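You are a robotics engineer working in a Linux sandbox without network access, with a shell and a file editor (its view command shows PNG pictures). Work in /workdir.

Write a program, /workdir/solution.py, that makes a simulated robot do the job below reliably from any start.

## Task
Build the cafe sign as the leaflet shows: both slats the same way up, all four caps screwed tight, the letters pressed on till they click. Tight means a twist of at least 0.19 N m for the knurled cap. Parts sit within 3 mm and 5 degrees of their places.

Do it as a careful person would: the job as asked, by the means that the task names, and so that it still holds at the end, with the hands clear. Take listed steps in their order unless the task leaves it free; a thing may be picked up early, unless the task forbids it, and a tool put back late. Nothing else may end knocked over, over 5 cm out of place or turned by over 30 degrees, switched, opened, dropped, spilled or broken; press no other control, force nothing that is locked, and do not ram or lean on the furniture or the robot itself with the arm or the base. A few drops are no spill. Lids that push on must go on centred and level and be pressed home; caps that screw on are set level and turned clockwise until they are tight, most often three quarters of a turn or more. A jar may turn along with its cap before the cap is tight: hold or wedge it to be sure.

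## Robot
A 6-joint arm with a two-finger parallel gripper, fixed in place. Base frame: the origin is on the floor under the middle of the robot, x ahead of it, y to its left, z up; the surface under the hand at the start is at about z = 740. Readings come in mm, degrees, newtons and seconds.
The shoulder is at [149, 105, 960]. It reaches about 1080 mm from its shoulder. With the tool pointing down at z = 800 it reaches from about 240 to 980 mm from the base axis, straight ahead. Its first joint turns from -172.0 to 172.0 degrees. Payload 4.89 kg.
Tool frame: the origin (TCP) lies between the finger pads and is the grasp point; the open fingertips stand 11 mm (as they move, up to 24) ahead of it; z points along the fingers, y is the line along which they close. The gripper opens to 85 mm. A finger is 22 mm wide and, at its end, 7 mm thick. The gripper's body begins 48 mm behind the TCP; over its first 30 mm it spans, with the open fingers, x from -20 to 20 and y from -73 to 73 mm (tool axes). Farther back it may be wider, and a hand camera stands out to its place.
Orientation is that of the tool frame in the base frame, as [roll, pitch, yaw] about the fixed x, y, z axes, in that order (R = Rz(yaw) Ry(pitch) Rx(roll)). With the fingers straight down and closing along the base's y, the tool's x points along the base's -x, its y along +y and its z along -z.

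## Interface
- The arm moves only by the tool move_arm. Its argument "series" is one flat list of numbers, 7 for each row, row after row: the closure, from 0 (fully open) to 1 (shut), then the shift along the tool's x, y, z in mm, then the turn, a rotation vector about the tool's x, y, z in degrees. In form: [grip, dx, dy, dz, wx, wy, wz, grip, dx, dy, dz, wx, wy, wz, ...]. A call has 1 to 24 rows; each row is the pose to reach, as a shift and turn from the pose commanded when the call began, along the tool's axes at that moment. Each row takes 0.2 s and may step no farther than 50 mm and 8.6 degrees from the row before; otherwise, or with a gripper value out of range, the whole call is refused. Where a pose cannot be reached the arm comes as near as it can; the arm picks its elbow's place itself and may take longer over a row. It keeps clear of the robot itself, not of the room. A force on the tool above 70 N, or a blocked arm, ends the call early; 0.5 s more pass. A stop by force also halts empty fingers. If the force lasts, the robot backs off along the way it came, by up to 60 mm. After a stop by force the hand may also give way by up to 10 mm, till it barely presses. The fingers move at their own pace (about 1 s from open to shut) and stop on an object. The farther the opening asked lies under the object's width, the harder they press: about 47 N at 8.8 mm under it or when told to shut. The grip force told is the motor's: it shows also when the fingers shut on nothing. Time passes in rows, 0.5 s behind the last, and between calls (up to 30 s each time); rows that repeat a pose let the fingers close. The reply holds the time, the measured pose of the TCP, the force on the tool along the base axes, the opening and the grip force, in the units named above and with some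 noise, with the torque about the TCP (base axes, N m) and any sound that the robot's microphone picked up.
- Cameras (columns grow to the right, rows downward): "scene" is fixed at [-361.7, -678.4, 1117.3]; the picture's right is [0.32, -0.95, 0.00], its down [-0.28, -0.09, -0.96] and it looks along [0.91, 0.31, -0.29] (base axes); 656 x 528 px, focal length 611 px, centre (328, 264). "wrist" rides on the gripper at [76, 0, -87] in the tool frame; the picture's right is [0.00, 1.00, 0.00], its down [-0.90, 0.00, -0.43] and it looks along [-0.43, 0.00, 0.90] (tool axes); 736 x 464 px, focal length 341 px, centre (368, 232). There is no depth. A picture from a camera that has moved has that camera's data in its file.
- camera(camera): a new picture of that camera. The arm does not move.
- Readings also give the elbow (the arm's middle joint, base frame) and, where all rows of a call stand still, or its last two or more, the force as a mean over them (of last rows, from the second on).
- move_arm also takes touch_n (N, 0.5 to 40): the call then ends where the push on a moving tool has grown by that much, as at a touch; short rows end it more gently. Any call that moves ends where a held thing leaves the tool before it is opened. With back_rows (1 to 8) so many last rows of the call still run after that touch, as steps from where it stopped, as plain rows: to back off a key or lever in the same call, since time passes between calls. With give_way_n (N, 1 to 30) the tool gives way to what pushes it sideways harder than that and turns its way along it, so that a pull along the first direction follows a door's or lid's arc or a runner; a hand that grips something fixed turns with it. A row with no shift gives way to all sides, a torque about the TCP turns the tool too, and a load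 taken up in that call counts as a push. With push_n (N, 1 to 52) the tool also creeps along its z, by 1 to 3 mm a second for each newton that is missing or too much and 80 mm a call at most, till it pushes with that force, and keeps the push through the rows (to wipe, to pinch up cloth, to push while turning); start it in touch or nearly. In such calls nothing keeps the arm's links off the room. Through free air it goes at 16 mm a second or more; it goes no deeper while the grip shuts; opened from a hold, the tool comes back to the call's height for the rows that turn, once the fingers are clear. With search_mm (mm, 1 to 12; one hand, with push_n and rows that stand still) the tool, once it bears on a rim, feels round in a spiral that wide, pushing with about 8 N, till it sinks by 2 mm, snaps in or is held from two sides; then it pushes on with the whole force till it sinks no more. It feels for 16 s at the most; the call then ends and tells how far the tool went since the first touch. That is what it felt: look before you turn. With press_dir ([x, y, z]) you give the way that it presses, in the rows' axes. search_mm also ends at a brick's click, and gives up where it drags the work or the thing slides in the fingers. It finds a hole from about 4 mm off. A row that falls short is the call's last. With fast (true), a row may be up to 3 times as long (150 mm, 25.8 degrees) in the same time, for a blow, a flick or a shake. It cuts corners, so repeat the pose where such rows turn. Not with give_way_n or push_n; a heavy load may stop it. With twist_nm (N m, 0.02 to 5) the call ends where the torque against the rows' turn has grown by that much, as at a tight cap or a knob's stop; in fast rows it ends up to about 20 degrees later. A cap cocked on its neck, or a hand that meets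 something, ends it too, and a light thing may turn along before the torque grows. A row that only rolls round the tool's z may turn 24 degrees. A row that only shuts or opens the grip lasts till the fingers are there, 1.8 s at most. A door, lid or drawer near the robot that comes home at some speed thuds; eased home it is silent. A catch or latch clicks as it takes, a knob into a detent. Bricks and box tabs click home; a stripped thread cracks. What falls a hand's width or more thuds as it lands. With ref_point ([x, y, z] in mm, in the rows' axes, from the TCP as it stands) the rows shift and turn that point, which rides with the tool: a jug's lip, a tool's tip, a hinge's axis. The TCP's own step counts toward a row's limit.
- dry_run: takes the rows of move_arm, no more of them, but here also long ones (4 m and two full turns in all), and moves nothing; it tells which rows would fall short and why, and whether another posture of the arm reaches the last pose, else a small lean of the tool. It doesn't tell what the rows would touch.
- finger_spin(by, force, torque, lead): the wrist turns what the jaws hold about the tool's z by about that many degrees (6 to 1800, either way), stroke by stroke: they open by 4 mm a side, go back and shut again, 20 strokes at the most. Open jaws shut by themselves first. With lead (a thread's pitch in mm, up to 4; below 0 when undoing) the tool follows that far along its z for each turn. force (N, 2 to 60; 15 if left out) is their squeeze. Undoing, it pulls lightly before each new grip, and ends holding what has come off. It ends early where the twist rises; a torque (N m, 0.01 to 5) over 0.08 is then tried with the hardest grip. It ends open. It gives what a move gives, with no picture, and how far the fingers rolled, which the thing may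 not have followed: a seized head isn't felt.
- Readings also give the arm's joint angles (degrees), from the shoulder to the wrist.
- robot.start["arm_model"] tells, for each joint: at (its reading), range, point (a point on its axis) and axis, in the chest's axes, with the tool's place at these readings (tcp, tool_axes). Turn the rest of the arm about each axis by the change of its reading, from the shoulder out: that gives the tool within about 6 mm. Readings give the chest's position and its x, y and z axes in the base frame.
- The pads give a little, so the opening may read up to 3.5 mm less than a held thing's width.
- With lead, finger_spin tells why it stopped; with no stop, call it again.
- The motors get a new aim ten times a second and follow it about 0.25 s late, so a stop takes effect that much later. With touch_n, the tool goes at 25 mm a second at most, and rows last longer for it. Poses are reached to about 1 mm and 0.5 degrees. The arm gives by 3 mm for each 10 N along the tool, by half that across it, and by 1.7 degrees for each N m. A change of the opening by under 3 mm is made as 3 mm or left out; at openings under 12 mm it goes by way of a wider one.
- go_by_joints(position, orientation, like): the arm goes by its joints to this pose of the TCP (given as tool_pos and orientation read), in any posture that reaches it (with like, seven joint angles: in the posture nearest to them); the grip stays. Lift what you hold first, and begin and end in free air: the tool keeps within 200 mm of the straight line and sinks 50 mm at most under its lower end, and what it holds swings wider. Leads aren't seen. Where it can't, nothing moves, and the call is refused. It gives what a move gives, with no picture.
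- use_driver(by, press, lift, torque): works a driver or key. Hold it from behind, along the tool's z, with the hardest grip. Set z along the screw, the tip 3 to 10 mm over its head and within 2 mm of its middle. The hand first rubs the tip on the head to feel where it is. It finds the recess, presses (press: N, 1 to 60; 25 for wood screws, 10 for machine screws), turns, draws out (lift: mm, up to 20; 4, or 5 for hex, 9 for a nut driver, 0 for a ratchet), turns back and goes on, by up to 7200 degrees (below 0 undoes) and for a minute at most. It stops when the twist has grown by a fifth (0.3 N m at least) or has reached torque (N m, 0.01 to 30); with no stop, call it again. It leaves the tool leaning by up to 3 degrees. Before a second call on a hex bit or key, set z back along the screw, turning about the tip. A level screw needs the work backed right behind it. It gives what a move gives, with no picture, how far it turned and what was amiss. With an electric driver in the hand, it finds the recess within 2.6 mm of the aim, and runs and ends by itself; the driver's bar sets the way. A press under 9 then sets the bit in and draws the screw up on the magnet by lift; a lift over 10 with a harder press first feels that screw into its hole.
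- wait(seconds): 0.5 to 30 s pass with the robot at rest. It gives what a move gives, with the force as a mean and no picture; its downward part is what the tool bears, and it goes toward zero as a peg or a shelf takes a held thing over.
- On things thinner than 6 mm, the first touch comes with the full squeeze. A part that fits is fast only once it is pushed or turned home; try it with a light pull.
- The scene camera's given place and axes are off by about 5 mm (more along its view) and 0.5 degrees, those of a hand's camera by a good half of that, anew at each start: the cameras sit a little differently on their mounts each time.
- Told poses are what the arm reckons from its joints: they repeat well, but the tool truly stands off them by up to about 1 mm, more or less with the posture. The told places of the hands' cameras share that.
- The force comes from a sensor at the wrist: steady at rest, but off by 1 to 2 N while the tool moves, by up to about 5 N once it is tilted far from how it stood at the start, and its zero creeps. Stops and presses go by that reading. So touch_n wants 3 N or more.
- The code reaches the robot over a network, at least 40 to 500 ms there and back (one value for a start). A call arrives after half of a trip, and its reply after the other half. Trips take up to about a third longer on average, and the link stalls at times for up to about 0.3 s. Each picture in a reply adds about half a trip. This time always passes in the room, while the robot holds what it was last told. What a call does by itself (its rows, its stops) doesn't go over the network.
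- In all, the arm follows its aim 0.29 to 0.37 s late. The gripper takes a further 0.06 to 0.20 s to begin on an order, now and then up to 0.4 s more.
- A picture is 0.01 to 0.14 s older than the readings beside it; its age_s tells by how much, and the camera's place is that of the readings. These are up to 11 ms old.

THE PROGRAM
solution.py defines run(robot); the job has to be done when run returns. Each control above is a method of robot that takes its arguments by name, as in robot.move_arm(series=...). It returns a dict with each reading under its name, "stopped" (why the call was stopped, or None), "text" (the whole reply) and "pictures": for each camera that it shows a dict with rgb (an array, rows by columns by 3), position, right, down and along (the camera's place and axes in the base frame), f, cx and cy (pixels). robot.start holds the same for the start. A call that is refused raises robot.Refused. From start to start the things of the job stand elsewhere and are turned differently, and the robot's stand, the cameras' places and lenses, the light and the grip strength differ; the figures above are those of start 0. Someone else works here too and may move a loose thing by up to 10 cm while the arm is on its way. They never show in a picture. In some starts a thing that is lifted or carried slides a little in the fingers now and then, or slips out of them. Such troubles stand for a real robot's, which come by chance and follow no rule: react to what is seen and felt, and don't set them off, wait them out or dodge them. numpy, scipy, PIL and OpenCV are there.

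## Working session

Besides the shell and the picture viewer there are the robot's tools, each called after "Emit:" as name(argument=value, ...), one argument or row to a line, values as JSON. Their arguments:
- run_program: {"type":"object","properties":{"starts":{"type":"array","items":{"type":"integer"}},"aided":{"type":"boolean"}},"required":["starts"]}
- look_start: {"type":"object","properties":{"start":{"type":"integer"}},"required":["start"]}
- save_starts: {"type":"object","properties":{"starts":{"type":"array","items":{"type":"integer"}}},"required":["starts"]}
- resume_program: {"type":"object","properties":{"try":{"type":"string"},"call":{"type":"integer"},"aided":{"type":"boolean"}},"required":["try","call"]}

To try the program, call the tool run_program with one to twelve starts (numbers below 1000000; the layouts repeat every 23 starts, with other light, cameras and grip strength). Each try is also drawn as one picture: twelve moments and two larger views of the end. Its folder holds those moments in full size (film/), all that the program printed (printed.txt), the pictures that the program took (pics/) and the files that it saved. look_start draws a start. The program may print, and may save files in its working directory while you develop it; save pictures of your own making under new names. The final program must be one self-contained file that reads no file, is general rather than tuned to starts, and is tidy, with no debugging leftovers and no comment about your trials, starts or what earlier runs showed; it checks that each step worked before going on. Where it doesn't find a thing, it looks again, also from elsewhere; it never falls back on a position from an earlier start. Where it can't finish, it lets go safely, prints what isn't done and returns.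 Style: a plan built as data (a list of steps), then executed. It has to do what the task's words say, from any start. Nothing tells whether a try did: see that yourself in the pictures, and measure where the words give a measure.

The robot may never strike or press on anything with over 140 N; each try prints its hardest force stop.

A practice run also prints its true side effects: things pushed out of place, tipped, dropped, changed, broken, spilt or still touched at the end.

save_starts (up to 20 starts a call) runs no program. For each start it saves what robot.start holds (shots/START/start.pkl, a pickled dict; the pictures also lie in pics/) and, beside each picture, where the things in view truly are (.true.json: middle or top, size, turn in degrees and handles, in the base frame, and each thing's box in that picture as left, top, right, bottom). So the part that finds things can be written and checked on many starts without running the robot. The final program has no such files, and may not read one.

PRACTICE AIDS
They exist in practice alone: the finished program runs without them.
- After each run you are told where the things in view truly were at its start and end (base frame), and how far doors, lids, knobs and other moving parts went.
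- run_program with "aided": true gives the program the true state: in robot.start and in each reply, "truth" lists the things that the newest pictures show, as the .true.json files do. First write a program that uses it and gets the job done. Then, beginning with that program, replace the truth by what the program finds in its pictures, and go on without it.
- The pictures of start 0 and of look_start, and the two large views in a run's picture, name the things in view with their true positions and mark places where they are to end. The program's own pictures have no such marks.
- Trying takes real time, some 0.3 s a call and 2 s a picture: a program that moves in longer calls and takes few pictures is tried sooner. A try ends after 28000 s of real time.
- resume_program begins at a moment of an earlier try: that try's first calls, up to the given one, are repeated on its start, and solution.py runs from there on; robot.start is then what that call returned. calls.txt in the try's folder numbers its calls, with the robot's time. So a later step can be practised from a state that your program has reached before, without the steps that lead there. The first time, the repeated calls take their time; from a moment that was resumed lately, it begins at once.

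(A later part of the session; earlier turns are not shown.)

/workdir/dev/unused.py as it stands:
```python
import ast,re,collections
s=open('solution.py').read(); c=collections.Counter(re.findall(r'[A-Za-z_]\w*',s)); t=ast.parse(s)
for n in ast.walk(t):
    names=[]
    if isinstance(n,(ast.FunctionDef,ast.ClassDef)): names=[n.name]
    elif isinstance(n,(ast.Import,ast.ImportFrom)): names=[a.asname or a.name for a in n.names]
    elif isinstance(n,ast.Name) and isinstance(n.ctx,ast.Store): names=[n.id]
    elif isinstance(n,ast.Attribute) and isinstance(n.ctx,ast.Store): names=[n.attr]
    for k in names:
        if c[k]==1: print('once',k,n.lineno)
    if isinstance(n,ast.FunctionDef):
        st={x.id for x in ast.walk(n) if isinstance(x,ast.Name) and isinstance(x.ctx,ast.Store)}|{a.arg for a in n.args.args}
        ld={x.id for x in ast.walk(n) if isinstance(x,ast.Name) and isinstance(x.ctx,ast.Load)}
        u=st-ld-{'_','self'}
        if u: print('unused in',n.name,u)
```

```bash
cd /workdir && cat build.sh && wc -l src/*.py && cat src/d_build.py
```

```text
#!/bin/bash
# build.sh [final]
cd /workdir
if [ "$1" = final ]; then cat src/a_core.py src/a_see.py src/b_arm.py src/c_bench.py src/d_build.py | grep -v '#DBG' > solution.py
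else cat src/a_core.py src/a_see.py src/b_arm.py src/c_bench.py src/d_build.py dev/dbg.py $1 > solution.py; fi
cat src/a_core.py src/a_see.py src/b_arm.py src/c_bench.py src/d_build.py dev/dbg.py > dev/full.py
python3 -c "exec(open('solution.py').read()); make_plan()" && wc -l solution.py
  488 src/a_core.py
  302 src/a_see.py
  155 src/b_arm.py
  314 src/c_bench.py
  621 src/d_build.py
 1880 total


# ---------------------------------------------------------------- handling the parts

PLAY, SQUEEZE = 10.0, 12.0
STROKE, THREAD_TURN = 324.0, 1200.0
CAP_TORQUE = 0.28  # N m
HEAVIEST_PART = 4.0  # N


@dataclass
class Grasp:
    """The hand's pose in the frame of a part, the part's width there, and its side that is to end up on top.

    In a flush grasp the fingertips come down on whatever the part lies on.
    A direct grasp lets the part go on to its seat; after any other it is set down and taken anew.
    """
    hand: np.ndarray
    width: float
    up: np.ndarray
    cost: float
    flush: bool
    direct: bool = False

    @property
    def opening(self):
        """The opening to come in with. It is narrow for the slats, which lie close together."""
        return self.width + (PLAY if self.width < 50 else PLAY / 2)


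def slat_pinches(slat):
    """Pinches across a slat, square to it; and upright ones, if one of its long edges is propped up."""
    roll = np.degrees(np.arctan2(-slat.pose[2, 1], slat.pose[2, 2]))
    for angle, floor in [(0, -11), (0, -5), (0, 1)] + [(roll, 1)] * int(abs(roll) > 8):
        _, width, height = np.ptp(apply(turn(x=-angle), slat.shape.corners), axis=0)
        across = shift(z=slat.shape.height / 2) @ turn(x=angle) @ shift(z=(slat.shape.height - height) / 2)
        for x, yaw in grid([*spread(40, 20), -80, 80, -120, 120], [0, 180]):
            yield across @ flat(x, 0, 0, yaw), width, floor, 3 * abs(x) + 40 * (floor + 11)


def pinches(part):
    """Where a part can be pinched: a frame closing along its y, the width, how low the tips may go, a cost."""
    shape, middle = part.shape, part.shape.height / 2
    if not shape.small:
        return slat_pinches(part)
    if shape.round:
        across = [(flat(0, 0, middle, yaw), 2 * shape.radius, 3, 0) for yaw in range(0, 360, 10)]
    else:
        across = [(flat(-7 if shape is LETTERS["F"] else 0, 0, middle, yaw), 40, 3, 0) for yaw in (0, 180)]
        across += [(flat(0, y, middle, yaw), 32, 3, 150)
                   for y, yaw in grid([12] if shape is LETTERS["F"] else [12, -12], [90, -90])]
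    solid = 0 if shape.round or shape is LETTERS["A"] else -7
    return across + [(shift(solid, 0, middle) @ turn(x=side), shape.height, 3, 200) for side in (90, -90)]


def turns_left(shape, up):
    """How many quarter turns a part with this side on top is from upright. An F stands on its stem's side only."""
    if up[2] > 0.5:
        return 0
    if up[2] < -0.5 and shape.small:
        return 2
    return 1 if shape.small and (shape is not LETTERS["F"] or up[0] > 0.5) else np.inf


def grasps(part):
    """The ways to take a part so that the hand stays above ground both here and where it is set down."""
    shape, top = part.shape, part.pose[2, :3]
    for pinch, width, floor, cost in pinches(part):
        ups = [up for up in (*pinch[:3, [0, 2]].T, *-pinch[:3, [0, 2]].T) if turns_left(shape, up) < 3]
        reach, points = tip_reach(width), hand_points(width)
        for angle in np.arange(0, 360, 7.5):
            aimed = pinch @ turn(y=angle) @ shift(z=max(8, shape.height / 2 - floor) - reach)
            for up in ups if aimed[:3, 2] @ top < -0.49 else ():
                hand, leans = aimed, np.degrees(np.arccos(np.clip(-np.array([top, up]) @ aimed[:3, 2], -1, 1)))
                for way in (top, up) if shape.small else (up,):
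                    lack = (shape.corners @ way).min() + floor - (apply(hand, points) @ way).min()
                    hand = shift(*way * max(0, lack)) @ hand
                x, y, z = apply(inv(hand), pinch[:3, 3])
                if leans[1] < 61 and abs(x) < 10 and abs(y) < 2 and z < reach + 6:
                    effort = 4 * leans.sum() + 10 * max(0, z - reach) + 1000 * turns_left(shape, up)
                    yield Grasp(hand, width, up, cost + effort, abs(floor) < 2)


class Builder(Bench):
    """The actions that the plan is made of. Each raises Setback unless it has seen or felt its result."""

    def __init__(self, robot):
        super().__init__(robot)
        self.seat = self.grasp = self.taken_from = None
        self.misses = []

    def strain(self, hand, opening, part=None):
        """How awkward it is to bring the open hand down to this pose; infinite if it can't be done."""
        if not all(self.arm.reaches(shift(z=z) @ hand) for z in (0, 90)):
            return np.inf
        room = self.clearances(hand, opening, part)
        if room.min() < 0.5:
            return np.inf
        misses = sum(norm((hand - miss)[:3, 3]) < 12 and abs(hand[:3, 1] @ miss[:3, 1]) > 0.9 for miss in self.misses)
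        return abs(self.arm.posture(hand)[1]) / 2 + 3 * (np.maximum(10 - room, 0) ** 2).sum() + 400 * misses

    def plan_grasp(self, part, seat):
        """The best grasp of a part that is meant for this seat, or None."""
        arm, chosen = self.arm, None
        for grasp in sorted(grasps(part), key=lambda grasp: grasp.cost):
            if chosen and grasp.cost > chosen.cost:
                break
            there, shape = seat.on(self.board) @ grasp.hand, part.shape
            if shape.small:
                grasp.direct = part.standing and lean_of(there) < 1 and (shape.round or arm.reaches(there))
            else:
                grasp.direct = grasp.up[2] > 0.999 and abs(grasp.hand[0, 3]) < 60 and arm.reaches(there)
            grasp.cost += self.strain(part.pose @ grasp.hand, grasp.opening, part)
            grasp.cost += abs(arm.posture(there)[1]) / 4 * (not shape.round) if grasp.direct else 600
            if grasp.cost < (chosen.cost if chosen else np.inf):
                chosen = grasp
        return chosen

    def look_closely(self, guess, grasp):
        """What lies where a part is thought to be, seen from just above its grasp; or None."""
        self.arm.opening, hand = grasp.opening, guess.pose @ grasp.hand
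        backed = [hand @ shift(x, 0, -80) for x in (-30, 0)]
        view = self.look(next(filter(self.arm.reaches, backed), backed[-1]))
        slats = [thing for thing in self.loose if not thing.shape.small]
        self.loose.remove(guess)
        self.note_small(view)
        for slat in () if guess.shape.small else slats:
            self.note_slat([view], slat.shape, slat.pose)
        there = [thing for thing in self.loose if norm(thing.place - guess.place) < 12]
        log(' approach', guess.shape.name, guess.place, lean_of(hand), [(t.shape.name, t.place - guess.place, t.support) for t in there]); draw(view, there, 'approach')  #DBG
        return there[-1] if there else None

    def drag_clear(self, part):
        """Lays the fingertips on a small part and draws it toward free room. Gives it as it lies then, or None."""
        arm, opening = self.arm, 14
        top = part.corners[:, 2].max()
        hands = [flat(*part.middle[:2], top - 3 + tip_reach(opening), yaw) @ HAND_DOWN for yaw in range(0, 360, 15)]
        hand = min(hands, key=lambda hand: self.strain(hand, opening, part))
        ways = np.array([way for way in at_height(circle(35, count=24), 0) if all(
            self.strain(shift(*share * way) @ hand, opening, part) < np.inf for share in (0, 0.3, 0.6, 1))])
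        if not len(ways):
            return None
        room = sum(np.min([thing.distance(part.middle + share * ways) for thing in self.covers()], 0).clip(max=50)
                   for share in (0.3, 0.6, 1))
        way = ways[np.argmax(room - norm(part.middle + ways - arm.shoulder, axis=1) / 5)]
        arm.opening = opening
        self.travel(shift(z=15) @ hand)
        if not arm.slide(-30 * UP, 2, touch_n=4):
            arm.slide(way, 5, push_n=5, touch_n=6)
        log(' drag', part.middle, way, arm.pose[:3, 3], arm.reply['force'])  #DBG
        place = np.r_[arm.pose[:2, 3], part.middle[2]]
        self.view_board()
        return self.examine(part.shape, place)

    def choose(self, seat, examined):
        """The likeliest of the things that may be this seat's part, a fallen one first, and its grasp if it has one."""
        guesses = [thing for thing in self.loose if thing.shape is seat.shape] or [
            thing for thing in self.loose if thing.shape.tone is seat.shape.tone is ORANGE and thing.blur > 0.8]

        def rank(guess, grasp):
            return not grasp, guess is not examined, guess.standing, (grasp.cost if grasp else 0) - 300 * guess.support

        choices = [(guess, self.plan_grasp(guess, seat)) for guess in guesses]
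        return min(choices, key=lambda choice: rank(*choice), default=(None, None))

    def approach(self, seat):
        """Finds a part for the seat and makes sure of it from close by. Gives it with its grasp."""
        shape, views, hunted, examined = seat.shape, None, False, None
        for _ in range(16):
            guess, grasp = self.choose(seat, examined)
            if not guess and not views:
                views = self.survey()
            elif not guess:
                if hunted or not shape.small:
                    break
                hunted, examined = True, self.hunt(shape, views, self.board[:3, 3], np.inf)
            elif shape.small and guess is not examined and (shape in self.tumbled or not grasp):
                self.loose.remove(guess)
                examined = self.examine(shape, guess.middle) or self.look_round(shape, guess.place)
            elif shape.small and not grasp:
                self.loose.remove(guess)
                examined = self.drag_clear(guess)
            elif not grasp:
                self.make_room(guess)
            elif guess is examined:
                return guess, grasp
            elif not (part := self.look_closely(guess, grasp)):
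                self.look_round(shape, guess.place)
                self.tumbled.add(shape)
            elif part.shape is shape and (grasp := self.plan_grasp(part, seat)):
                return part, grasp
        raise Setback(f"no {shape.name} was found where the hand can take it")

    def grips(self, width):
        return -4 < self.arm.width - width < 2.5 and self.arm.reply["grasp_force"] > 5

    def pick_up(self, part, grasp):
        arm, hand = self.arm, part.pose @ grasp.hand
        above = shift(z=part.corners[:, 2].max() + 6 - apply(hand, hand_points(grasp.width))[:, 2].min()) @ hand
        arm.opening = grasp.opening
        self.travel(above)
        arm.settle(above, 0.7, 0.7)
        self.misses.append(hand)
        tare = arm.rest()
        touched = not arm.slide(hand[:3, 3] - arm.pose[:3, 3], 4, touch_n=6)
        if touched and arm.pose[2, 3] > hand[2, 3] + 3:
            raise Setback(f"the fingers met something beside the {part.shape.name}")
        if grasp.flush and not touched:
            arm.slide(-6 * UP, 1.5, rest=1, touch_n=4)
        arm.set_opening(grasp.width - SQUEEZE)
        view, seen = self.look(), Thing(part.shape, arm.pose @ inv(grasp.hand))
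        if grasp.direct:
            seen = fit([view], part.shape, part.pose, reaches=WIDE)
        log(' gripped', lean_of(hand), arm.width, arm.reply['grasp_force'], twist_of(inv(part.pose) @ seen.pose)[[0, 1, 5]], seen.support, arm.posture(arm.pose)); draw(view, [seen], 'grip')  #DBG
        if not self.grips(grasp.width) or seen.support < 0.35:
            raise Setback(f"the fingers did not get the {part.shape.name}")
        self.loose.remove(part)
        self.held = Thing(part.shape, inv(arm.pose) @ seen.pose, seen.support)
        self.grasp, self.taken_from = grasp, seen.pose
        self.lift_free(tare)
        self.misses.pop()

    def lift_free(self, tare):
        """Lifts the gripped part a little, and leaves it if something heavier hangs on it."""
        arm, start = self.arm, self.arm.pose[2, 3]
        arm.slide(12 * UP, 4, touch_n=15)
        weight = arm.rest() - tare
        log(' weight', self.held.shape.name, weight, arm.reply['wrist_torque'])  #DBG
        if not self.grips(self.grasp.width):
            raise Setback(f"the {self.held.shape.name} has slipped out of the fingers")
        if weight > HEAVIEST_PART:
            arm.slide((start - arm.pose[2, 3]) * UP, 2)
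            self.let_go()
            raise Setback("the gripped part does not come free")

    def let_go(self):
        self.held = None
        self.arm.set_opening(min(85, self.arm.width + PLAY + 1))

    def free_place(self, seat):
        """A pose on the table for the held part, clear of all else, from which it is easy to take it again."""
        arm, shape = self.arm, self.held.shape
        stance = upturn(self.grasp.up) @ shift(z=-shape.height / 2)
        stance = shift(z=-apply(stance, shape.corners)[:, 2].min()) @ stance
        spots, turns = self.table_spots(430, 830), max(1, turns_left(shape, self.grasp.up))
        room = np.min([thing.distance(spots) for thing in self.obstacles()], 0)
        for spot in spots[np.argsort(norm(spots - arm.pose[:3, 3], axis=1) - 20 * np.minimum(room, 70))[:120:4]]:
            choices = []
            for yaw in range(0, 360, 30):
                part = Thing(shape, flat(*spot, yaw) @ stance)
                strain = self.strain(part.pose @ self.grasp.hand, self.grasp.opening)
                if strain < 150 and (grasp := self.plan_grasp(part, seat)) and turns_left(shape, grasp.up) < turns:
                    choices.append((strain + grasp.cost, part.pose))
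            if choices:
                return min(choices, key=lambda choice: choice[0])[1]
        return self.taken_from

    def rack_place(self):
        """Where the held slat lay at first, whichever way round takes the least turning."""
        home = self.homes[self.held.shape]
        places = [place for place in (home, home @ turn(z=180)) if self.arm.reaches(place @ inv(self.held.pose))]
        return max(places, key=lambda place: place[:3, 0] @ self.in_hand()[0].pose[:3, 0], default=self.taken_from)

    def set_down(self, seat):
        """Puts a small part on a free spot within easy reach, and a slat back on the rack."""
        arm, held = self.arm, self.held
        place = self.free_place(seat) if held.shape.small else self.rack_place()
        self.carry(shift(z=16) @ place @ inv(held.pose))
        arm.slide(-19 * UP, 2, touch_n=4)
        log(' set down', twist_of(inv(place) @ arm.pose @ held.pose), place[:3, 3], lean_of(arm.pose))  #DBG
        self.let_go()
        self.loose.append(Thing(held.shape, place, 1.0, 1.0))

    def carry(self, hand):
        """Takes the held part to where the hand has this pose. A slat is turned well clear of the leaflet."""
< truncated lines 289-341 >
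...the camera sees both."""
        arm, shape, spin = self.arm, seat.shape, np.eye(4)
        for _ in range(3):
            if shape.round:
                spin = turn(z=yaw_of(inv(self.board) @ self.over_stud(seat) @ self.held.pose))
            hover = seat.on(self.board, seat.perch + 14) @ spin @ inv(self.held.pose)
            if not arm.reaches(hover, 3):
                raise Setback(f"the seat of the {shape.name} is out of reach")
            self.carry(hover)
            view = self.look()
            if self.track_both(view):
                break
            if not shape.small:
                raise Setback("the board has been moved")
            self.view_board()
        else:
            raise Setback("the board keeps moving")
        board = self.board
        if shape.tone is ORANGE:
            covers = [thing for thing in self.on_board() if thing.shape.small] + self.in_hand()
            slat = fit([view], WHITE_SLAT, WHITE_SEAT.on(board), (3, 3, 0.3, 0, 0, 1), covers)
            log(' print', twist_of(inv(WHITE_SEAT.on(board)) @ slat.pose), slat.support)  #DBG
            board = slat.pose @ inv(WHITE_SEAT.on(np.eye(4))) if slat.support > 0.5 else board
        if shape is SPACER: st = fit([view], STUD, seat.on(board), (2, 2, 0, 0, 0, 0), self.in_hand()); log(' stud', (inv(arm.pose) @ st.pose)[:2, 3] - (inv(arm.pose) @ seat.on(board))[:2, 3], st.support)  #DBG
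        hand = seat.on(board, seat.perch + 4) @ flat(*nudge) @ spin @ inv(self.held.pose)
        arm.settle(hand, 0.35, 0.7 if shape.small else 0.2)
        log(' lined', twist_of(inv(seat.on(board) @ spin) @ arm.pose @ self.held.pose), arm.posture(arm.pose))  #DBG

    def offset(self, seat):
        """How far the held part is from its seat, along the board's axes."""
        return (inv(seat.on(self.board)) @ self.arm.pose @ self.held.pose)[:3, 3]

    def insert(self, seat):
        """Lowers the held part on to its seat, feeling for the studs or pins if it lands on them."""
        arm = self.arm
        for nudge in ((0, 0, 0, 0), (0.8, 0, 0, 0), (-0.8, 0, 0, 0), (0, 0.6, 0, 0.3), (0, -0.6, 0, -0.3)):
            self.line_up(seat, nudge)
            arm.slide((seat.rest - 2.5 - self.offset(seat)[2]) * UP, 1.8, touch_n=4)
            for searched in (False, True):
                there = self.track_both(self.look())
                *aside, gap = self.offset(seat)
                log(' gap', gap, aside, there, arm.reply['force'], arm.reply['wrist_torque'])  #DBG
                astray = norm(aside) > 6 or not (there or any(nudge))
                if astray and (seat.shape.small or not searched):
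                    break
                if -5 < gap < min(seat.rest + 3, (seat.rest + seat.perch) / 2):
                    return
                if not searched:
                    arm.follow([arm.pose] * 2, push_n=6, search_mm=2.5)
        raise Setback(f"the {seat.shape.name} does not go down on to its seat")

    def push_till_click(self, forces):
        for force in forces:
            if "snap" not in self.arm.sounds:
                self.arm.follow([self.arm.pose] * 5, push_n=force)
                log(' push', force, self.arm.pose[:3, 3], self.arm.reply['force'])  #DBG
        self.arm.follow([self.arm.pose] * 3, push_n=2)
        return "snap" in self.arm.sounds

    def mount(self, seat):
        """Brings a part to its seat and makes sure that it stays there."""
        if seat not in self.fitted:
            self.draw_board_near()
            self.fetch(seat)
            self.arm.sounds = ""
            self.insert(seat)
            if seat.shape.tone is ORANGE:
                self.push_till_click((18, 32))
            self.let_go()
            self.fitted.append(seat)
        if not self.sits(self.view_board(), seat, seat.rest * (seat.shape is CAP)):
            self.fitted.remove(seat)
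            self.tumbled.add(seat.shape)
            self.look_round(seat.shape, seat.on(self.board)[:3, 3])
            raise Setback(f"the {seat.shape.name} is not seen in its place")

    def hand_over(self, hand):
        """Brings the open hand to a pose over a fitted part, with a last look at the board on the way."""
        relative = inv(self.board) @ hand
        if not self.track_board(self.look(shift(z=8) @ hand)):
            self.view_board()
            raise Setback("the board has been moved")
        self.arm.settle(self.board @ relative, 0.3, 0.6)

    def press_home(self, seat):
        """Presses on a letter with the fingertips, unless it has clicked already."""
        arm = self.arm
        if "snap" in arm.sounds:
            return
        upright = [grasp for grasp in grasps(Thing(seat.shape, np.eye(4))) if grasp.cost < 1]
        hands = [seat.on(self.board, 22) @ grasp.hand for grasp in upright]
        arm.opening = 24
        self.hand_over(min(hands, key=lambda hand: abs(arm.posture(hand)[1])))
        arm.slide(-14 * UP, 2, touch_n=4)
        if not self.push_till_click((30, 42, 52, 52)):
            raise Setback(f"the {seat.shape.name} did not click")

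    def screw_down(self):
        """Turns the cap between the fingers in long strokes of the wrist till it bears the full twist.

        Each stroke begins at the same height: fingertips that rub on the slat would pass for a tight cap.
        """
        arm, width, height = self.arm, 2 * CAP.radius, self.arm.pose[2, 3]
        for stroke in range(1, 10):
            arm.set_opening(width - 5)
            if not self.grips(width):
                raise Setback("the fingers did not get the cap")
            free = arm.roll(STROKE, twist_nm=0.2, push_n=4)
            log(' stroke', free, arm.pose[:3, 3], arm.posture(arm.pose)[1], arm.reply['force'], arm.reply['wrist_torque'], arm.width, arm.reply['grasp_force'])  #DBG
            if not free or stroke * STROKE > THREAD_TURN:
                arm.note(self.robot.finger_spin(by=150, force=15, torque=CAP_TORQUE, lead=1.0))
                log(' twist', arm.pose[:3, 3], arm.reply.get('fingers rolled'), arm.reply.get('strokes'))  #DBG
                if "torque asked" in (arm.reply["stopped"] or ""):
                    return
            arm.set_opening(width + PLAY)
            arm.roll(arm.posture(arm.pose)[1] - STROKE / 2, rise=height - arm.pose[2, 3])
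        raise Setback("the cap does not get tight")

    def tighten(self, seat):
        """Screws a cap tight, and feels whether it has come down on the slat."""
        arm, opening = self.arm, 2 * CAP.radius + PLAY
        hand = seat.on(self.board, 26 + tip_reach(opening)) @ HAND_DOWN
        arm.opening = opening
        self.hand_over(hand @ turn(z=arm.posture(hand)[1] - STROKE / 2))
        if not arm.slide(-18.5 * UP, 4, touch_n=6):
            raise Setback("the fingers met something beside the cap")
        self.screw_down()
        slat = arm.feel_level(opening, 12)
        arm.slide((CAP.height + 7) * UP)
        gap = arm.feel_level(14, 12) - CAP.height - slat
        log(' capgap', gap, slat)  #DBG
        if gap > 1.2 or not self.sits(self.view_board(), seat):
            raise Setback("the cap is not down on the slat")

    def out_of_reach(self, board):
        """By how much each stud lies too far off for an upright hand above it."""
        return np.array([12 - self.arm.posture(board @ shift(x, y, CRUISE) @ HAND_DOWN)[0] for x, y, _ in STUDS])

    def plan_pull(self, wedged):
        """The stud and the pull on it that bring the board near, or off a wedged part, and run it into nothing."""
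        choices = []
        for stud in apply(self.board, STUDS[self.out_of_reach(self.board) < 75]):
            (bearing, distance), lever = self.arm.polar(stud), stud - self.board[:3, 3]
            for aside, length in grid(spread(165 if wedged else 60, 15), [15, 30]):
                pull = turn(z=bearing + aside)[:3, 0] * -length
                spin = np.degrees(np.cross(lever, pull)[2] / (lever @ lever + 150 ** 2))
                board = flat(*stud + pull, spin) @ shift(*-stud) @ self.board
                before, after = (apply(pose, BOARD.rim.points + 17 * UP) for pose in (self.board, board))
                cost = norm(np.maximum(self.out_of_reach(board) + 6, 0)) + 0.1 * length + 0.02 * distance
                if wedged:
                    cost += Thing(BOARD, self.board).distance(wedged.place) - Thing(BOARD, board).distance(wedged.place)
                for thing in self.loose + self.racks + self.leaflet:
                    margin = min(20 if thing.shape.small else 15, thing.distance(before).min() - 1)
                    cost += (thing.distance(after).min() < margin) * (10 if thing.shape.small else 100)
                choices.append((cost, stud, pull))
        if not choices:
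            raise Setback("the board is out of reach")
        return min(choices, key=lambda choice: choice[0])[1:]

    def pull_board(self, wedged=None):
        arm, (stud, pull) = self.arm, self.plan_pull(wedged)
        tips = flat(*stud[:2], 46 if self.fitted else 34, arm.polar(stud)[0])
        hands = [tips @ turn(y=-lean) @ HAND_DOWN @ shift(z=-tip_reach(0)) for lean in (0, 12, 24)]
        hand = next((hand for hand in hands if arm.reaches(shift(z=45) @ hand)), hands[-1])
        log(' pull', self.out_of_reach(self.board), stud, pull, tilt_of(hand))  #DBG
        arm.opening = 2 * CAP.radius + PLAY
        self.travel(shift(z=24) @ hand)
        arm.settle(shift(z=24) @ hand, 0.7, 1.0)
        if arm.slide(-24 * UP, 4, touch_n=6):
            arm.set_opening(0)
            arm.slide(pull, 5, rest=1, touch_n=30)
            self.let_go()
        self.note_small(self.view_board())

    def make_room(self, slat):
        """Draws the board off a slat that lies on the table too close to it for a finger to get in."""
        wedged = slat.place[2] < 5 and Thing(BOARD, self.board).distance(slat.place) < 60
        if wedged:
            self.pull_board(slat)
            self.look_round(slat.shape, slat.place)
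        else:
            self.loose.remove(slat)

    def draw_board_near(self):
        """Draws the board in by its studs, no farther than an upright hand needs to reach them all."""
        for _ in range(12):
            if self.out_of_reach(self.board).max() <= 0:
                return
            self.pull_board()
        raise Setback("the board does not come within reach")

    def face_board(self):
        """Chooses the sign's top, the board being the same both ways: the slats need not be turned far."""
        self.view_board()
        ways = [turn(z=self.arm.polar(self.board[:3, 3])[0] - 90)] + [t.pose for t in self.loose if not t.shape.small]
        if sum(way[:3, 0] @ self.board[:3, 0] for way in ways) < 0:
            self.board = self.board @ turn(z=180)

    def inspect(self):
        self.arm.opening = 85
        view = self.view_board()
        amiss = [seat.shape.name for seat in self.fitted
                 if seat.shape is not SPACER and not self.sits(view, seat)]
        if amiss:
            raise Setback(f"not seen in place: {', '.join(amiss)}")

    def recover(self, on_the_spot):
        """Empties the hand safely and lifts it clear. Looks for a part that has fallen out of it."""
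        arm = self.arm
        arm.rest(1.0)
        fallen = self.held and not self.grips(self.grasp.width)
        if self.seat and self.seat not in self.fitted:
            self.tumbled.add(self.seat.shape)
        if fallen or not self.held:
            self.let_go()
        elif on_the_spot:
            arm.slide(-arm.pose[2, 3] * UP, 3, touch_n=4)
            self.let_go()
        else:
            self.set_down(self.seat)
        arm.slide(max(0.0, CRUISE - arm.pose[2, 3]) * UP)
        if fallen:
            self.look_for_fallen(self.seat, arm.pose[:3, 3])

    def look_for_fallen(self, seat, place):
        """Finds a part that the hand lost at this place. It may have dropped on to its very seat."""
        if norm(place[:2] - seat.on(self.board)[:2, 3]) < 50 and self.view_part(self.view_board(), seat, seat.rest)[1]:
            self.fitted.append(seat)
        else:
            self.look_round(seat.shape, place)

    def withdraw(self):
        bearing, distance = self.arm.polar(self.arm.pose[:3, 3])
        self.travel(self.arm.above(self.arm.at_polar(bearing, min(distance, 550), 0), SURVEY_HEIGHT), height=LOOKOUT)


# ---------------------------------------------------------------- the plan

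@dataclass
class Step:
    goal: str
    action: Callable
    arguments: tuple = ()


def make_plan():
    corners = {f"{row} {side}": (x, y) for row, y in (("upper", STUD_Y), ("lower", -STUD_Y))
               for side, x in (("left", -STUD_X), ("right", STUD_X))}
    plan = [Step("find the board and the parts", Builder.survey),
            Step("calibrate the wrist camera", Builder.calibrate_camera),
            Step("gauge the height of the table", Builder.gauge_table),
            Step("choose the top of the sign", Builder.face_board),
            Step("have all studs within reach", Builder.draw_board_near)]
    for corner, (x, y) in corners.items():
        plan.append(Step(f"put a spacer on the {corner} stud", Builder.mount, (Seat(SPACER, x, y, 18, 34),)))
    plan += [Step("lay the white slat on the upper studs", Builder.mount, (WHITE_SEAT,)),
             Step("lay the teal slat on the lower studs", Builder.mount, (TEAL_SEAT,))]
    for corner, (x, y) in corners.items():
        seat = Seat(CAP, x, y, 43, 9, 3.4)
        plan += [Step(f"set a cap on the {corner} stud", Builder.mount, (seat,)),
                 Step(f"screw the {corner} cap tight", Builder.tighten, (seat,))]
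    for name, x in LETTER_X.items():
        seat = Seat(LETTERS[name], x, STUD_Y, 43, 6, 1.2)
        plan += [Step(f"set the letter {name} on its pins", Builder.mount, (seat,)),
                 Step(f"press the letter {name} till it clicks", Builder.press_home, (seat,))]
    return plan + [Step("check the finished sign", Builder.inspect)]


def attempt(builder, action, *arguments):
    """Runs an action and tells whether it worked. A fit to too few sightings ends in a ValueError or a QhullError."""
    try:
        action(builder, *arguments)
        return True
    except (Setback, builder.robot.Refused, ValueError, QhullError) as trouble:
        print(f"Setback: {trouble}")
        return False


def carry_out(builder, step, tries=8):
    for _ in range(tries):
        log('STEP', step.goal)  #DBG
        if attempt(builder, step.action, *step.arguments):
            return True
        any(attempt(builder, Builder.recover, on_the_spot) for on_the_spot in (False, True, True))
    return False


def run(robot):
    robot = Spy(robot)  #DBG
    builder, plan = Builder(robot), make_plan()
    while plan and carry_out(builder, plan[0]):
        plan.pop(0)
    attempt(builder, Builder.withdraw)
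    print("Not done: " + "; ".join(step.goal for step in plan) if plan else "The sign is built.")
```

```bash
cd /workdir && grep -h -E " capgap " runs/041*/log.txt | awk '{print $5}' | sort -n | tr '\n' ' '; echo; ./build.sh final && python3 dev/unused.py; awk 'length>120' solution.py; grep -n -E "log\(|DBG|draw\(|Spy|truth|open\(" solution.py; sed -n 1,330p solution.py
```

```text
-0.54 -0.43 -0.42 -0.35 -0.34 -0.31 -0.26 -0.24 -0.24 -0.23 -0.20 -0.15 -0.13 -0.07 -0.05 -0.05 -0.03 -0.03 -0.03 0.04 0.07 0.07 0.07 0.15 
1848 solution.py
unused in edges {'up'}
unused in support {'normals'}
499:    red, green, blue = np.moveaxis(np.log(rgb / TABLE_COLOUR + 0.1).astype(np.float32), -1, 0)
667:                inside, outside = np.log(rgb[..., 0] + 10)
1788:    def withdraw(self):
"""Builds the cafe sign: spacers on the studs, both slats, the caps, then the letters.

Lengths are in mm and angles in degrees. Poses are 4 x 4 matrices in the base axes, with
heights counted from the table top. A part's origin is the middle of its underside.
"""
from contextlib import suppress
from dataclasses import dataclass, replace
from functools import lru_cache
from itertools import combinations, islice
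from typing import Callable, Optional

import cv2
import numpy as np
from scipy.ndimage import gaussian_filter1d
from scipy.optimize import least_squares
from scipy.spatial import Delaunay, QhullError
from scipy.spatial.transform import Rotation

TABLE_HEIGHT = 740.0


class Setback(Exception):
    """An action did not have the effect that it should have had."""


class OutOfReach(Setback):
    """The arm stayed short of a pose without having touched anything."""


# ---------------------------------------------------------------- geometry

def shift(x=0.0, y=0.0, z=0.0):
    pose = np.eye(4)
    pose[:3, 3] = x, y, z
    return pose


def turn(x=0.0, y=0.0, z=0.0):
    pose = np.eye(4)
    pose[:3, :3] = cv2.Rodrigues(np.radians([x, y, z]))[0]
    return pose


def flat(x, y, z, yaw):
    return shift(x, y, z) @ turn(z=yaw)


def motion(twist):
    return shift(*twist[:3]) @ turn(*twist[3:])


def twist_of(pose):
    return np.r_[pose[:3, 3], Rotation.from_matrix(pose[:3, :3]).as_rotvec(degrees=True)]


def apply(pose, points):
    return np.asarray(points, float) @ pose[:3, :3].T + pose[:3, 3]


def yaw_of(pose):
    return np.degrees(np.arctan2(pose[1, 0], pose[0, 0]))


def tilt_of(pose):
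    return np.degrees(np.arccos(np.clip(pose[2, 2], -1, 1)))


def lean_of(hand):
    return 180 - tilt_of(hand)


def wrap(angle):
    return (angle + 180) % 360 - 180


def unit(vectors):
    return vectors / (norm(vectors, axis=-1, keepdims=True) + 1e-12)


def swing(source, target):
    """The shortest turn, as a rotation vector, that takes one direction to another."""
    axis = np.cross(source, target)
    return unit(axis) * np.degrees(np.arctan2(norm(axis), np.dot(source, target)))


def upturn(side):
    """The shortest turn that puts this side of a thing on top."""
    return turn(*swing(side, UP)) if norm(side[:2]) > 1e-6 else turn(y=180 * (side[2] < 0))


def grid(*axes):
    return np.stack(np.meshgrid(*axes, indexing="ij"), -1).reshape(-1, len(axes)).astype(float)


def spread(span, step):
    count = int(span / step)
    return np.arange(-count, count + 1) * step


def summit(before, at, after):
    """Where the top of a peak lies, in samples from the middle one of three."""
    return np.clip((before - after) / np.minimum(before - 2 * at + after, -1e-6), -1, 1) / 2


inv, norm = np.linalg.inv, np.linalg.norm
UP = np.array([0.0, 0.0, 1.0])
HAND_DOWN = turn(y=180)


# ---------------------------------------------------------------- shapes

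def rectangle(left, right, bottom, top):
    return [(left, bottom), (right, bottom), (right, top), (left, top)]


def circle(radius, x=0.0, count=32):
    angles = np.arange(count) * 2 * np.pi / count
    return np.c_[x + radius * np.cos(angles), radius * np.sin(angles)]


def trace(loop, step):
    """Points and directions along a closed polygon."""
    loop = np.asarray(loop, float)
    points, tangents = [], []
    for a, b in zip(loop, np.roll(loop, -1, 0)):
        count = max(1, round(norm(b - a) / step))
        points.append(a + np.outer((np.arange(count) + 0.5) / count, b - a))
        tangents.append(np.tile(unit(b - a), (count, 1)))
    return np.vstack(points), np.vstack(tangents)


def at_height(points, z):
    return np.c_[points, np.full(len(points), float(z))]


@dataclass
class Edges:
    """Edge samples. The colour mix `tone` falls going outward, or dips on a drawn line."""
    points: np.ndarray
    tangents: np.ndarray
    outward: np.ndarray
    tone: Optional[tuple]
    line: bool = False

    @classmethod
    def along(cls, loops, z, tone, step=2.5, line=False):
        points, tangents = (np.vstack(v) for v in zip(*(trace(loop, step) for loop in loops)))
        tangents = at_height(tangents, 0)
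        return cls(at_height(points, z), tangents, np.cross(tangents, UP), tone, line)

    def only(self, keep):
        return Edges(self.points[keep], self.tangents[keep], self.outward[keep], self.tone, self.line)


class Prism:
    """An upright solid: a counter-clockwise outline, clockwise holes, marks on top, bores underneath."""

    def __init__(self, name, loops, height, tone, step, marks=(), bores=()):
        self.loops = [np.asarray(loop, float) for loop in loops]
        self.name, self.height, self.tone, self.step, self.marks = name, height, tone, step, marks
        self.bores = at_height(np.reshape(bores, (-1, 2)), 0)
        self.half = abs(self.loops[0]).max(0)
        self.radius = norm(self.loops[0], axis=1).max()
        self.round = self.radius < self.half.min() + 0.1
        self.small = self.radius < 30
        self.rim = Edges.along(self.loops, 0, tone, step)
        self.corners = np.vstack([at_height(self.loops[0], z) for z in (0, height)])
        self.footprint = np.zeros((self.half * 8 + 9).astype(int)[::-1], np.uint8)
        cv2.fillPoly(self.footprint, [self.cell(loop) for loop in self.loops], 1)
        self.footprint = cv2.erode(self.footprint, np.ones((3, 3)))

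    def cell(self, points):
        return np.round((np.clip(points, -self.half - 1, self.half + 1) + self.half + 1) * 4).astype(np.int32)

    def holds(self, points):
        """Which points lie over or under the solid."""
        cells = self.cell(points[..., :2])
        return self.footprint[cells[..., 1], cells[..., 0]] > 0

    def distance(self, points):
        """How far the points are from the box or cylinder round the solid; below zero inside."""
        over = abs(points - UP * self.height / 2) - np.r_[self.half, self.height / 2]
        if self.round:
            over = np.stack([norm(points[..., :2], axis=-1) - self.radius, over[..., 2]], -1)
        return norm(np.maximum(over, 0), axis=-1) + np.minimum(over.max(-1), 0)

    def blocks(self, points, eye, behind=False):
        """Which sight lines cross the solid on their way to the points (or anywhere at all)."""
        rays = points - eye
        rays[abs(rays) < 1e-6] = 1e-6
        low, high = (np.r_[-self.half, 0.2] - eye) / rays, (np.r_[self.half, self.height - 0.2] - eye) / rays
        enter, leave = np.minimum(low, high).max(1), np.maximum(low, high).min(1)
        leave = leave if behind else np.minimum(leave, 1)
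        hit = (enter < leave) & (leave > 0)
        if hit.any():
            hit[hit] = self.holds(eye + np.linspace(enter[hit], leave[hit], 14)[..., None] * rays[hit]).any(0)
        return hit

    def outline(self, eye):
        """The edges that stand against the background for an eye at this place."""
        rim = self.rim
        facing = ((eye - rim.points) * rim.outward).sum(1) > 0
        top, bottom = facing != (eye[2] > self.height), facing != (eye[2] < 0)
        points = [rim.points[top] + UP * self.height, rim.points[bottom]]
        tangents = [rim.tangents[top], rim.tangents[bottom]]
        outward = [rim.outward[top] + UP, rim.outward[bottom] - UP]
        levels = np.arange(self.step / 2, self.height, self.step)
        for loop in self.loops:
            normals = unit(np.roll(loop, -1, 0) - loop)[:, ::-1] * [1, -1]
            front = ((eye[:2] - loop) * normals).sum(1) > 0
            for i in np.flatnonzero(front != np.roll(front, 1)):
                points.append(np.r_[loop[i], 0] + np.outer(levels, UP))
                tangents.append(np.tile(UP, (len(levels), 1)))
                outward.append(np.tile(np.r_[normals[i] + normals[i - 1], 0], (len(levels), 1)))
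        points, tangents, outward = np.vstack(points), np.vstack(tangents), np.vstack(outward)
        across = unit(np.cross(tangents, points - eye))
        across *= np.sign((across * outward).sum(1))[:, None]
        free = ~self.blocks(points + 0.8 * across, eye, behind=True)
        return Edges(points, tangents, across, self.tone).only(free)

    def edges(self, eye, up):
        return [*([self.outline(eye)] if self.tone else ()), *(self.marks if eye[2] > self.height else ())]

    def support(self, matched, normals):
        return matched.mean()


class Knurled(Prism):
    """A polished, knurled cylinder with a bevel round its top. Only what mirrors the ceiling stands out."""

    def __init__(self, name, radius, height, bevel):
        top = Edges.along([circle(radius - bevel, count=48)], height, None)
        super().__init__(name, [circle(radius)], height, None, 2, [top], [(0, 0)])
        self.foot = Edges.along([circle(radius - 0.2, count=48)], 0, None)

    def edges(self, eye, up):
        if abs(up[2]) > 0.8:
            return self.marks if up[2] > 0 else [self.foot]
        arc = self.foot.only(self.foot.outward @ unit((up + unit(eye)) * [1, 1, 0]) > 0.5)
        axis = np.tile(UP, (len(arc.points), 1))
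        return [Edges(arc.points, arc.tangents, -axis, METAL),
                Edges(arc.points + (self.height - 0.6) * UP, arc.tangents, axis, METAL),
                *(Edges(arc.points + z * UP, axis, arc.tangents, None) for z in (4, self.height - 5))]


ORANGE, BROWN, GREEN = (1, -1.1, 0), (1.6, -2, 0), (-1, 0.8, 0)
DARK, PALE, INK, METAL = (-0.7, -0.3, 0), (0, 0, 1), (0.6, 0.3, 0.1), (-1, 0, 1.1)

LETTER_LOOPS = {
    "C": [[(-16, -15), (-11, -20), (16, -20), (16, -11), (-6, -11), (-6, 11), (16, 11), (16, 20),
           (-11, 20), (-16, 15)]],
    "A": [[(-16, -20), (-6, -20), (-6, -10), (6, -10), (6, -20), (16, -20), (16, 14), (10, 20),
           (-10, 20), (-16, 14)], rectangle(-6, 6, -2, 11)[::-1]],
    "F": [[(-16, -20), (-6, -20), (-6, -5), (10, -5), (10, 3.5), (-6, 3.5), (-6, 11), (16, 11),
           (16, 20), (-16, 20)]],
    "E": [[(-16, -20), (16, -20), (16, -11), (-6, -11), (-6, -4), (11, -4), (11, 4), (-6, 4),
           (-6, 11), (16, 11), (16, 20), (-16, 20)]],
}
LETTER_X = {"C": -75, "A": -25, "F": 25, "E": 75}
LETTER_PINS = {"C": [(-10.5, -7), (10.5, 15.5)], "A": [(-11, -14), (11, 8)],
               "F": [(-11, -13.5), (9.5, 15.5)], "E": [(-11.5, 13), (8.5, -15.5)]}
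ARROW_LOOPS = [
    [(25, -6.25), (75, -6.25), (75, -18), (108.5, 0), (75, 18), (75, 6.25), (25, 6.25)],
    [(-104.5, -11.7), (-99.5, -11.7), (-99.5, -1.5), (-89.5, -1.5), (-89.5, -11.7), (-84.5, -11.7),
     (-84.5, 11.7), (-89.5, 11.7), (-89.5, 2.5), (-99.5, 2.5), (-99.5, 11.7), (-104.5, 11.7)],
    *([(x, -11.7), (x + 17.4, -11.7), (x + 17.4, -7.8), (x + 5, -7.8), (x + 5, 11.7), (x, 11.7)]
      for x in (-55.9, -35.3)),
]
STUD_X, STUD_Y = 135.0, 40.0
SLAT_LOOP = rectangle(-155, 155, -26, 26)
SLAT_HOLES = [circle(3.5, x, 16)[::-1] for x in (-STUD_X, STUD_X)]

BOARD = Prism("board", [rectangle(-174.6, 174.6, -84.6, 84.6)], 18, BROWN, 4)
STUD = Prism("stud", [circle(3)], 34, METAL, 1.5)
SPACER = Prism("spacer", [circle(9.42)], 20, DARK, 2, [Edges.along([circle(3.4, count=16)], 20, DARK)])
CAP = Knurled("cap", 12.5, 16, 1.78)
LETTERS = {name: Prism(f"letter {name}", loops, 15, ORANGE, 2, bores=LETTER_PINS[name])
           for name, loops in LETTER_LOOPS.items()}
WHITE_SLAT = Prism("white slat", [SLAT_LOOP], 5, PALE, 4, [
    Edges.along(SLAT_HOLES, 5, INK),
    Edges.along([np.add(LETTER_LOOPS[name][0], (x, 0)) for name, x in LETTER_X.items()], 5, INK, line=True)])
TEAL_SLAT = Prism("teal slat", [SLAT_LOOP], 5, GREEN, 4, [Edges.along(ARROW_LOOPS, 5, INK)])
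LEAFLET = Prism("leaflet", [rectangle(-215, 215, -150, 150)], 120, PALE, 20)
LEAFLET_PAGE = Prism("page", [rectangle(-210, 210, -148.5, 148.5)], 1, PALE, 10)
RACK = Prism("rack", [rectangle(-130, 130, -98, 98)], 16, BROWN, 20)
RAIL = Prism("rail", [rectangle(-6, 6, -80, 80)], 16, BROWN, 20)


@dataclass(eq=False)
class Thing:
    """A shape at a pose. `support` is how well a picture bore it out, `blur` that picture's mm per pixel."""
    shape: Prism
    pose: np.ndarray
    support: float = 1.0
    blur: float = 0.0

    @property
    def place(self):
        return self.pose[:3, 3]

    @property
    def middle(self):
        return apply(self.pose, UP * self.shape.height / 2)

    @property
    def corners(self):
        return apply(self.pose, self.shape.corners)

    @property
    def standing(self):
        """Whether it is the right way up on the table itself."""
        return tilt_of(self.pose) < 1 and abs(self.place[2]) < 0.5

    def distance(self, points):
        return self.shape.distance(apply(inv(self.pose), points))

    def hides(self, points, eye):
        return self.shape.blocks(apply(inv(self.pose), points), apply(inv(self.pose), eye))


class Stack:
    """Things on top of each other that count as one shape. They are all turned the same way."""
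    round = False

    def __init__(self, members):
        self.members = members
        self.height = max(member.place[2] + member.shape.height for member in members)

    def edges(self, eye, up):
        for member in self.members:
```

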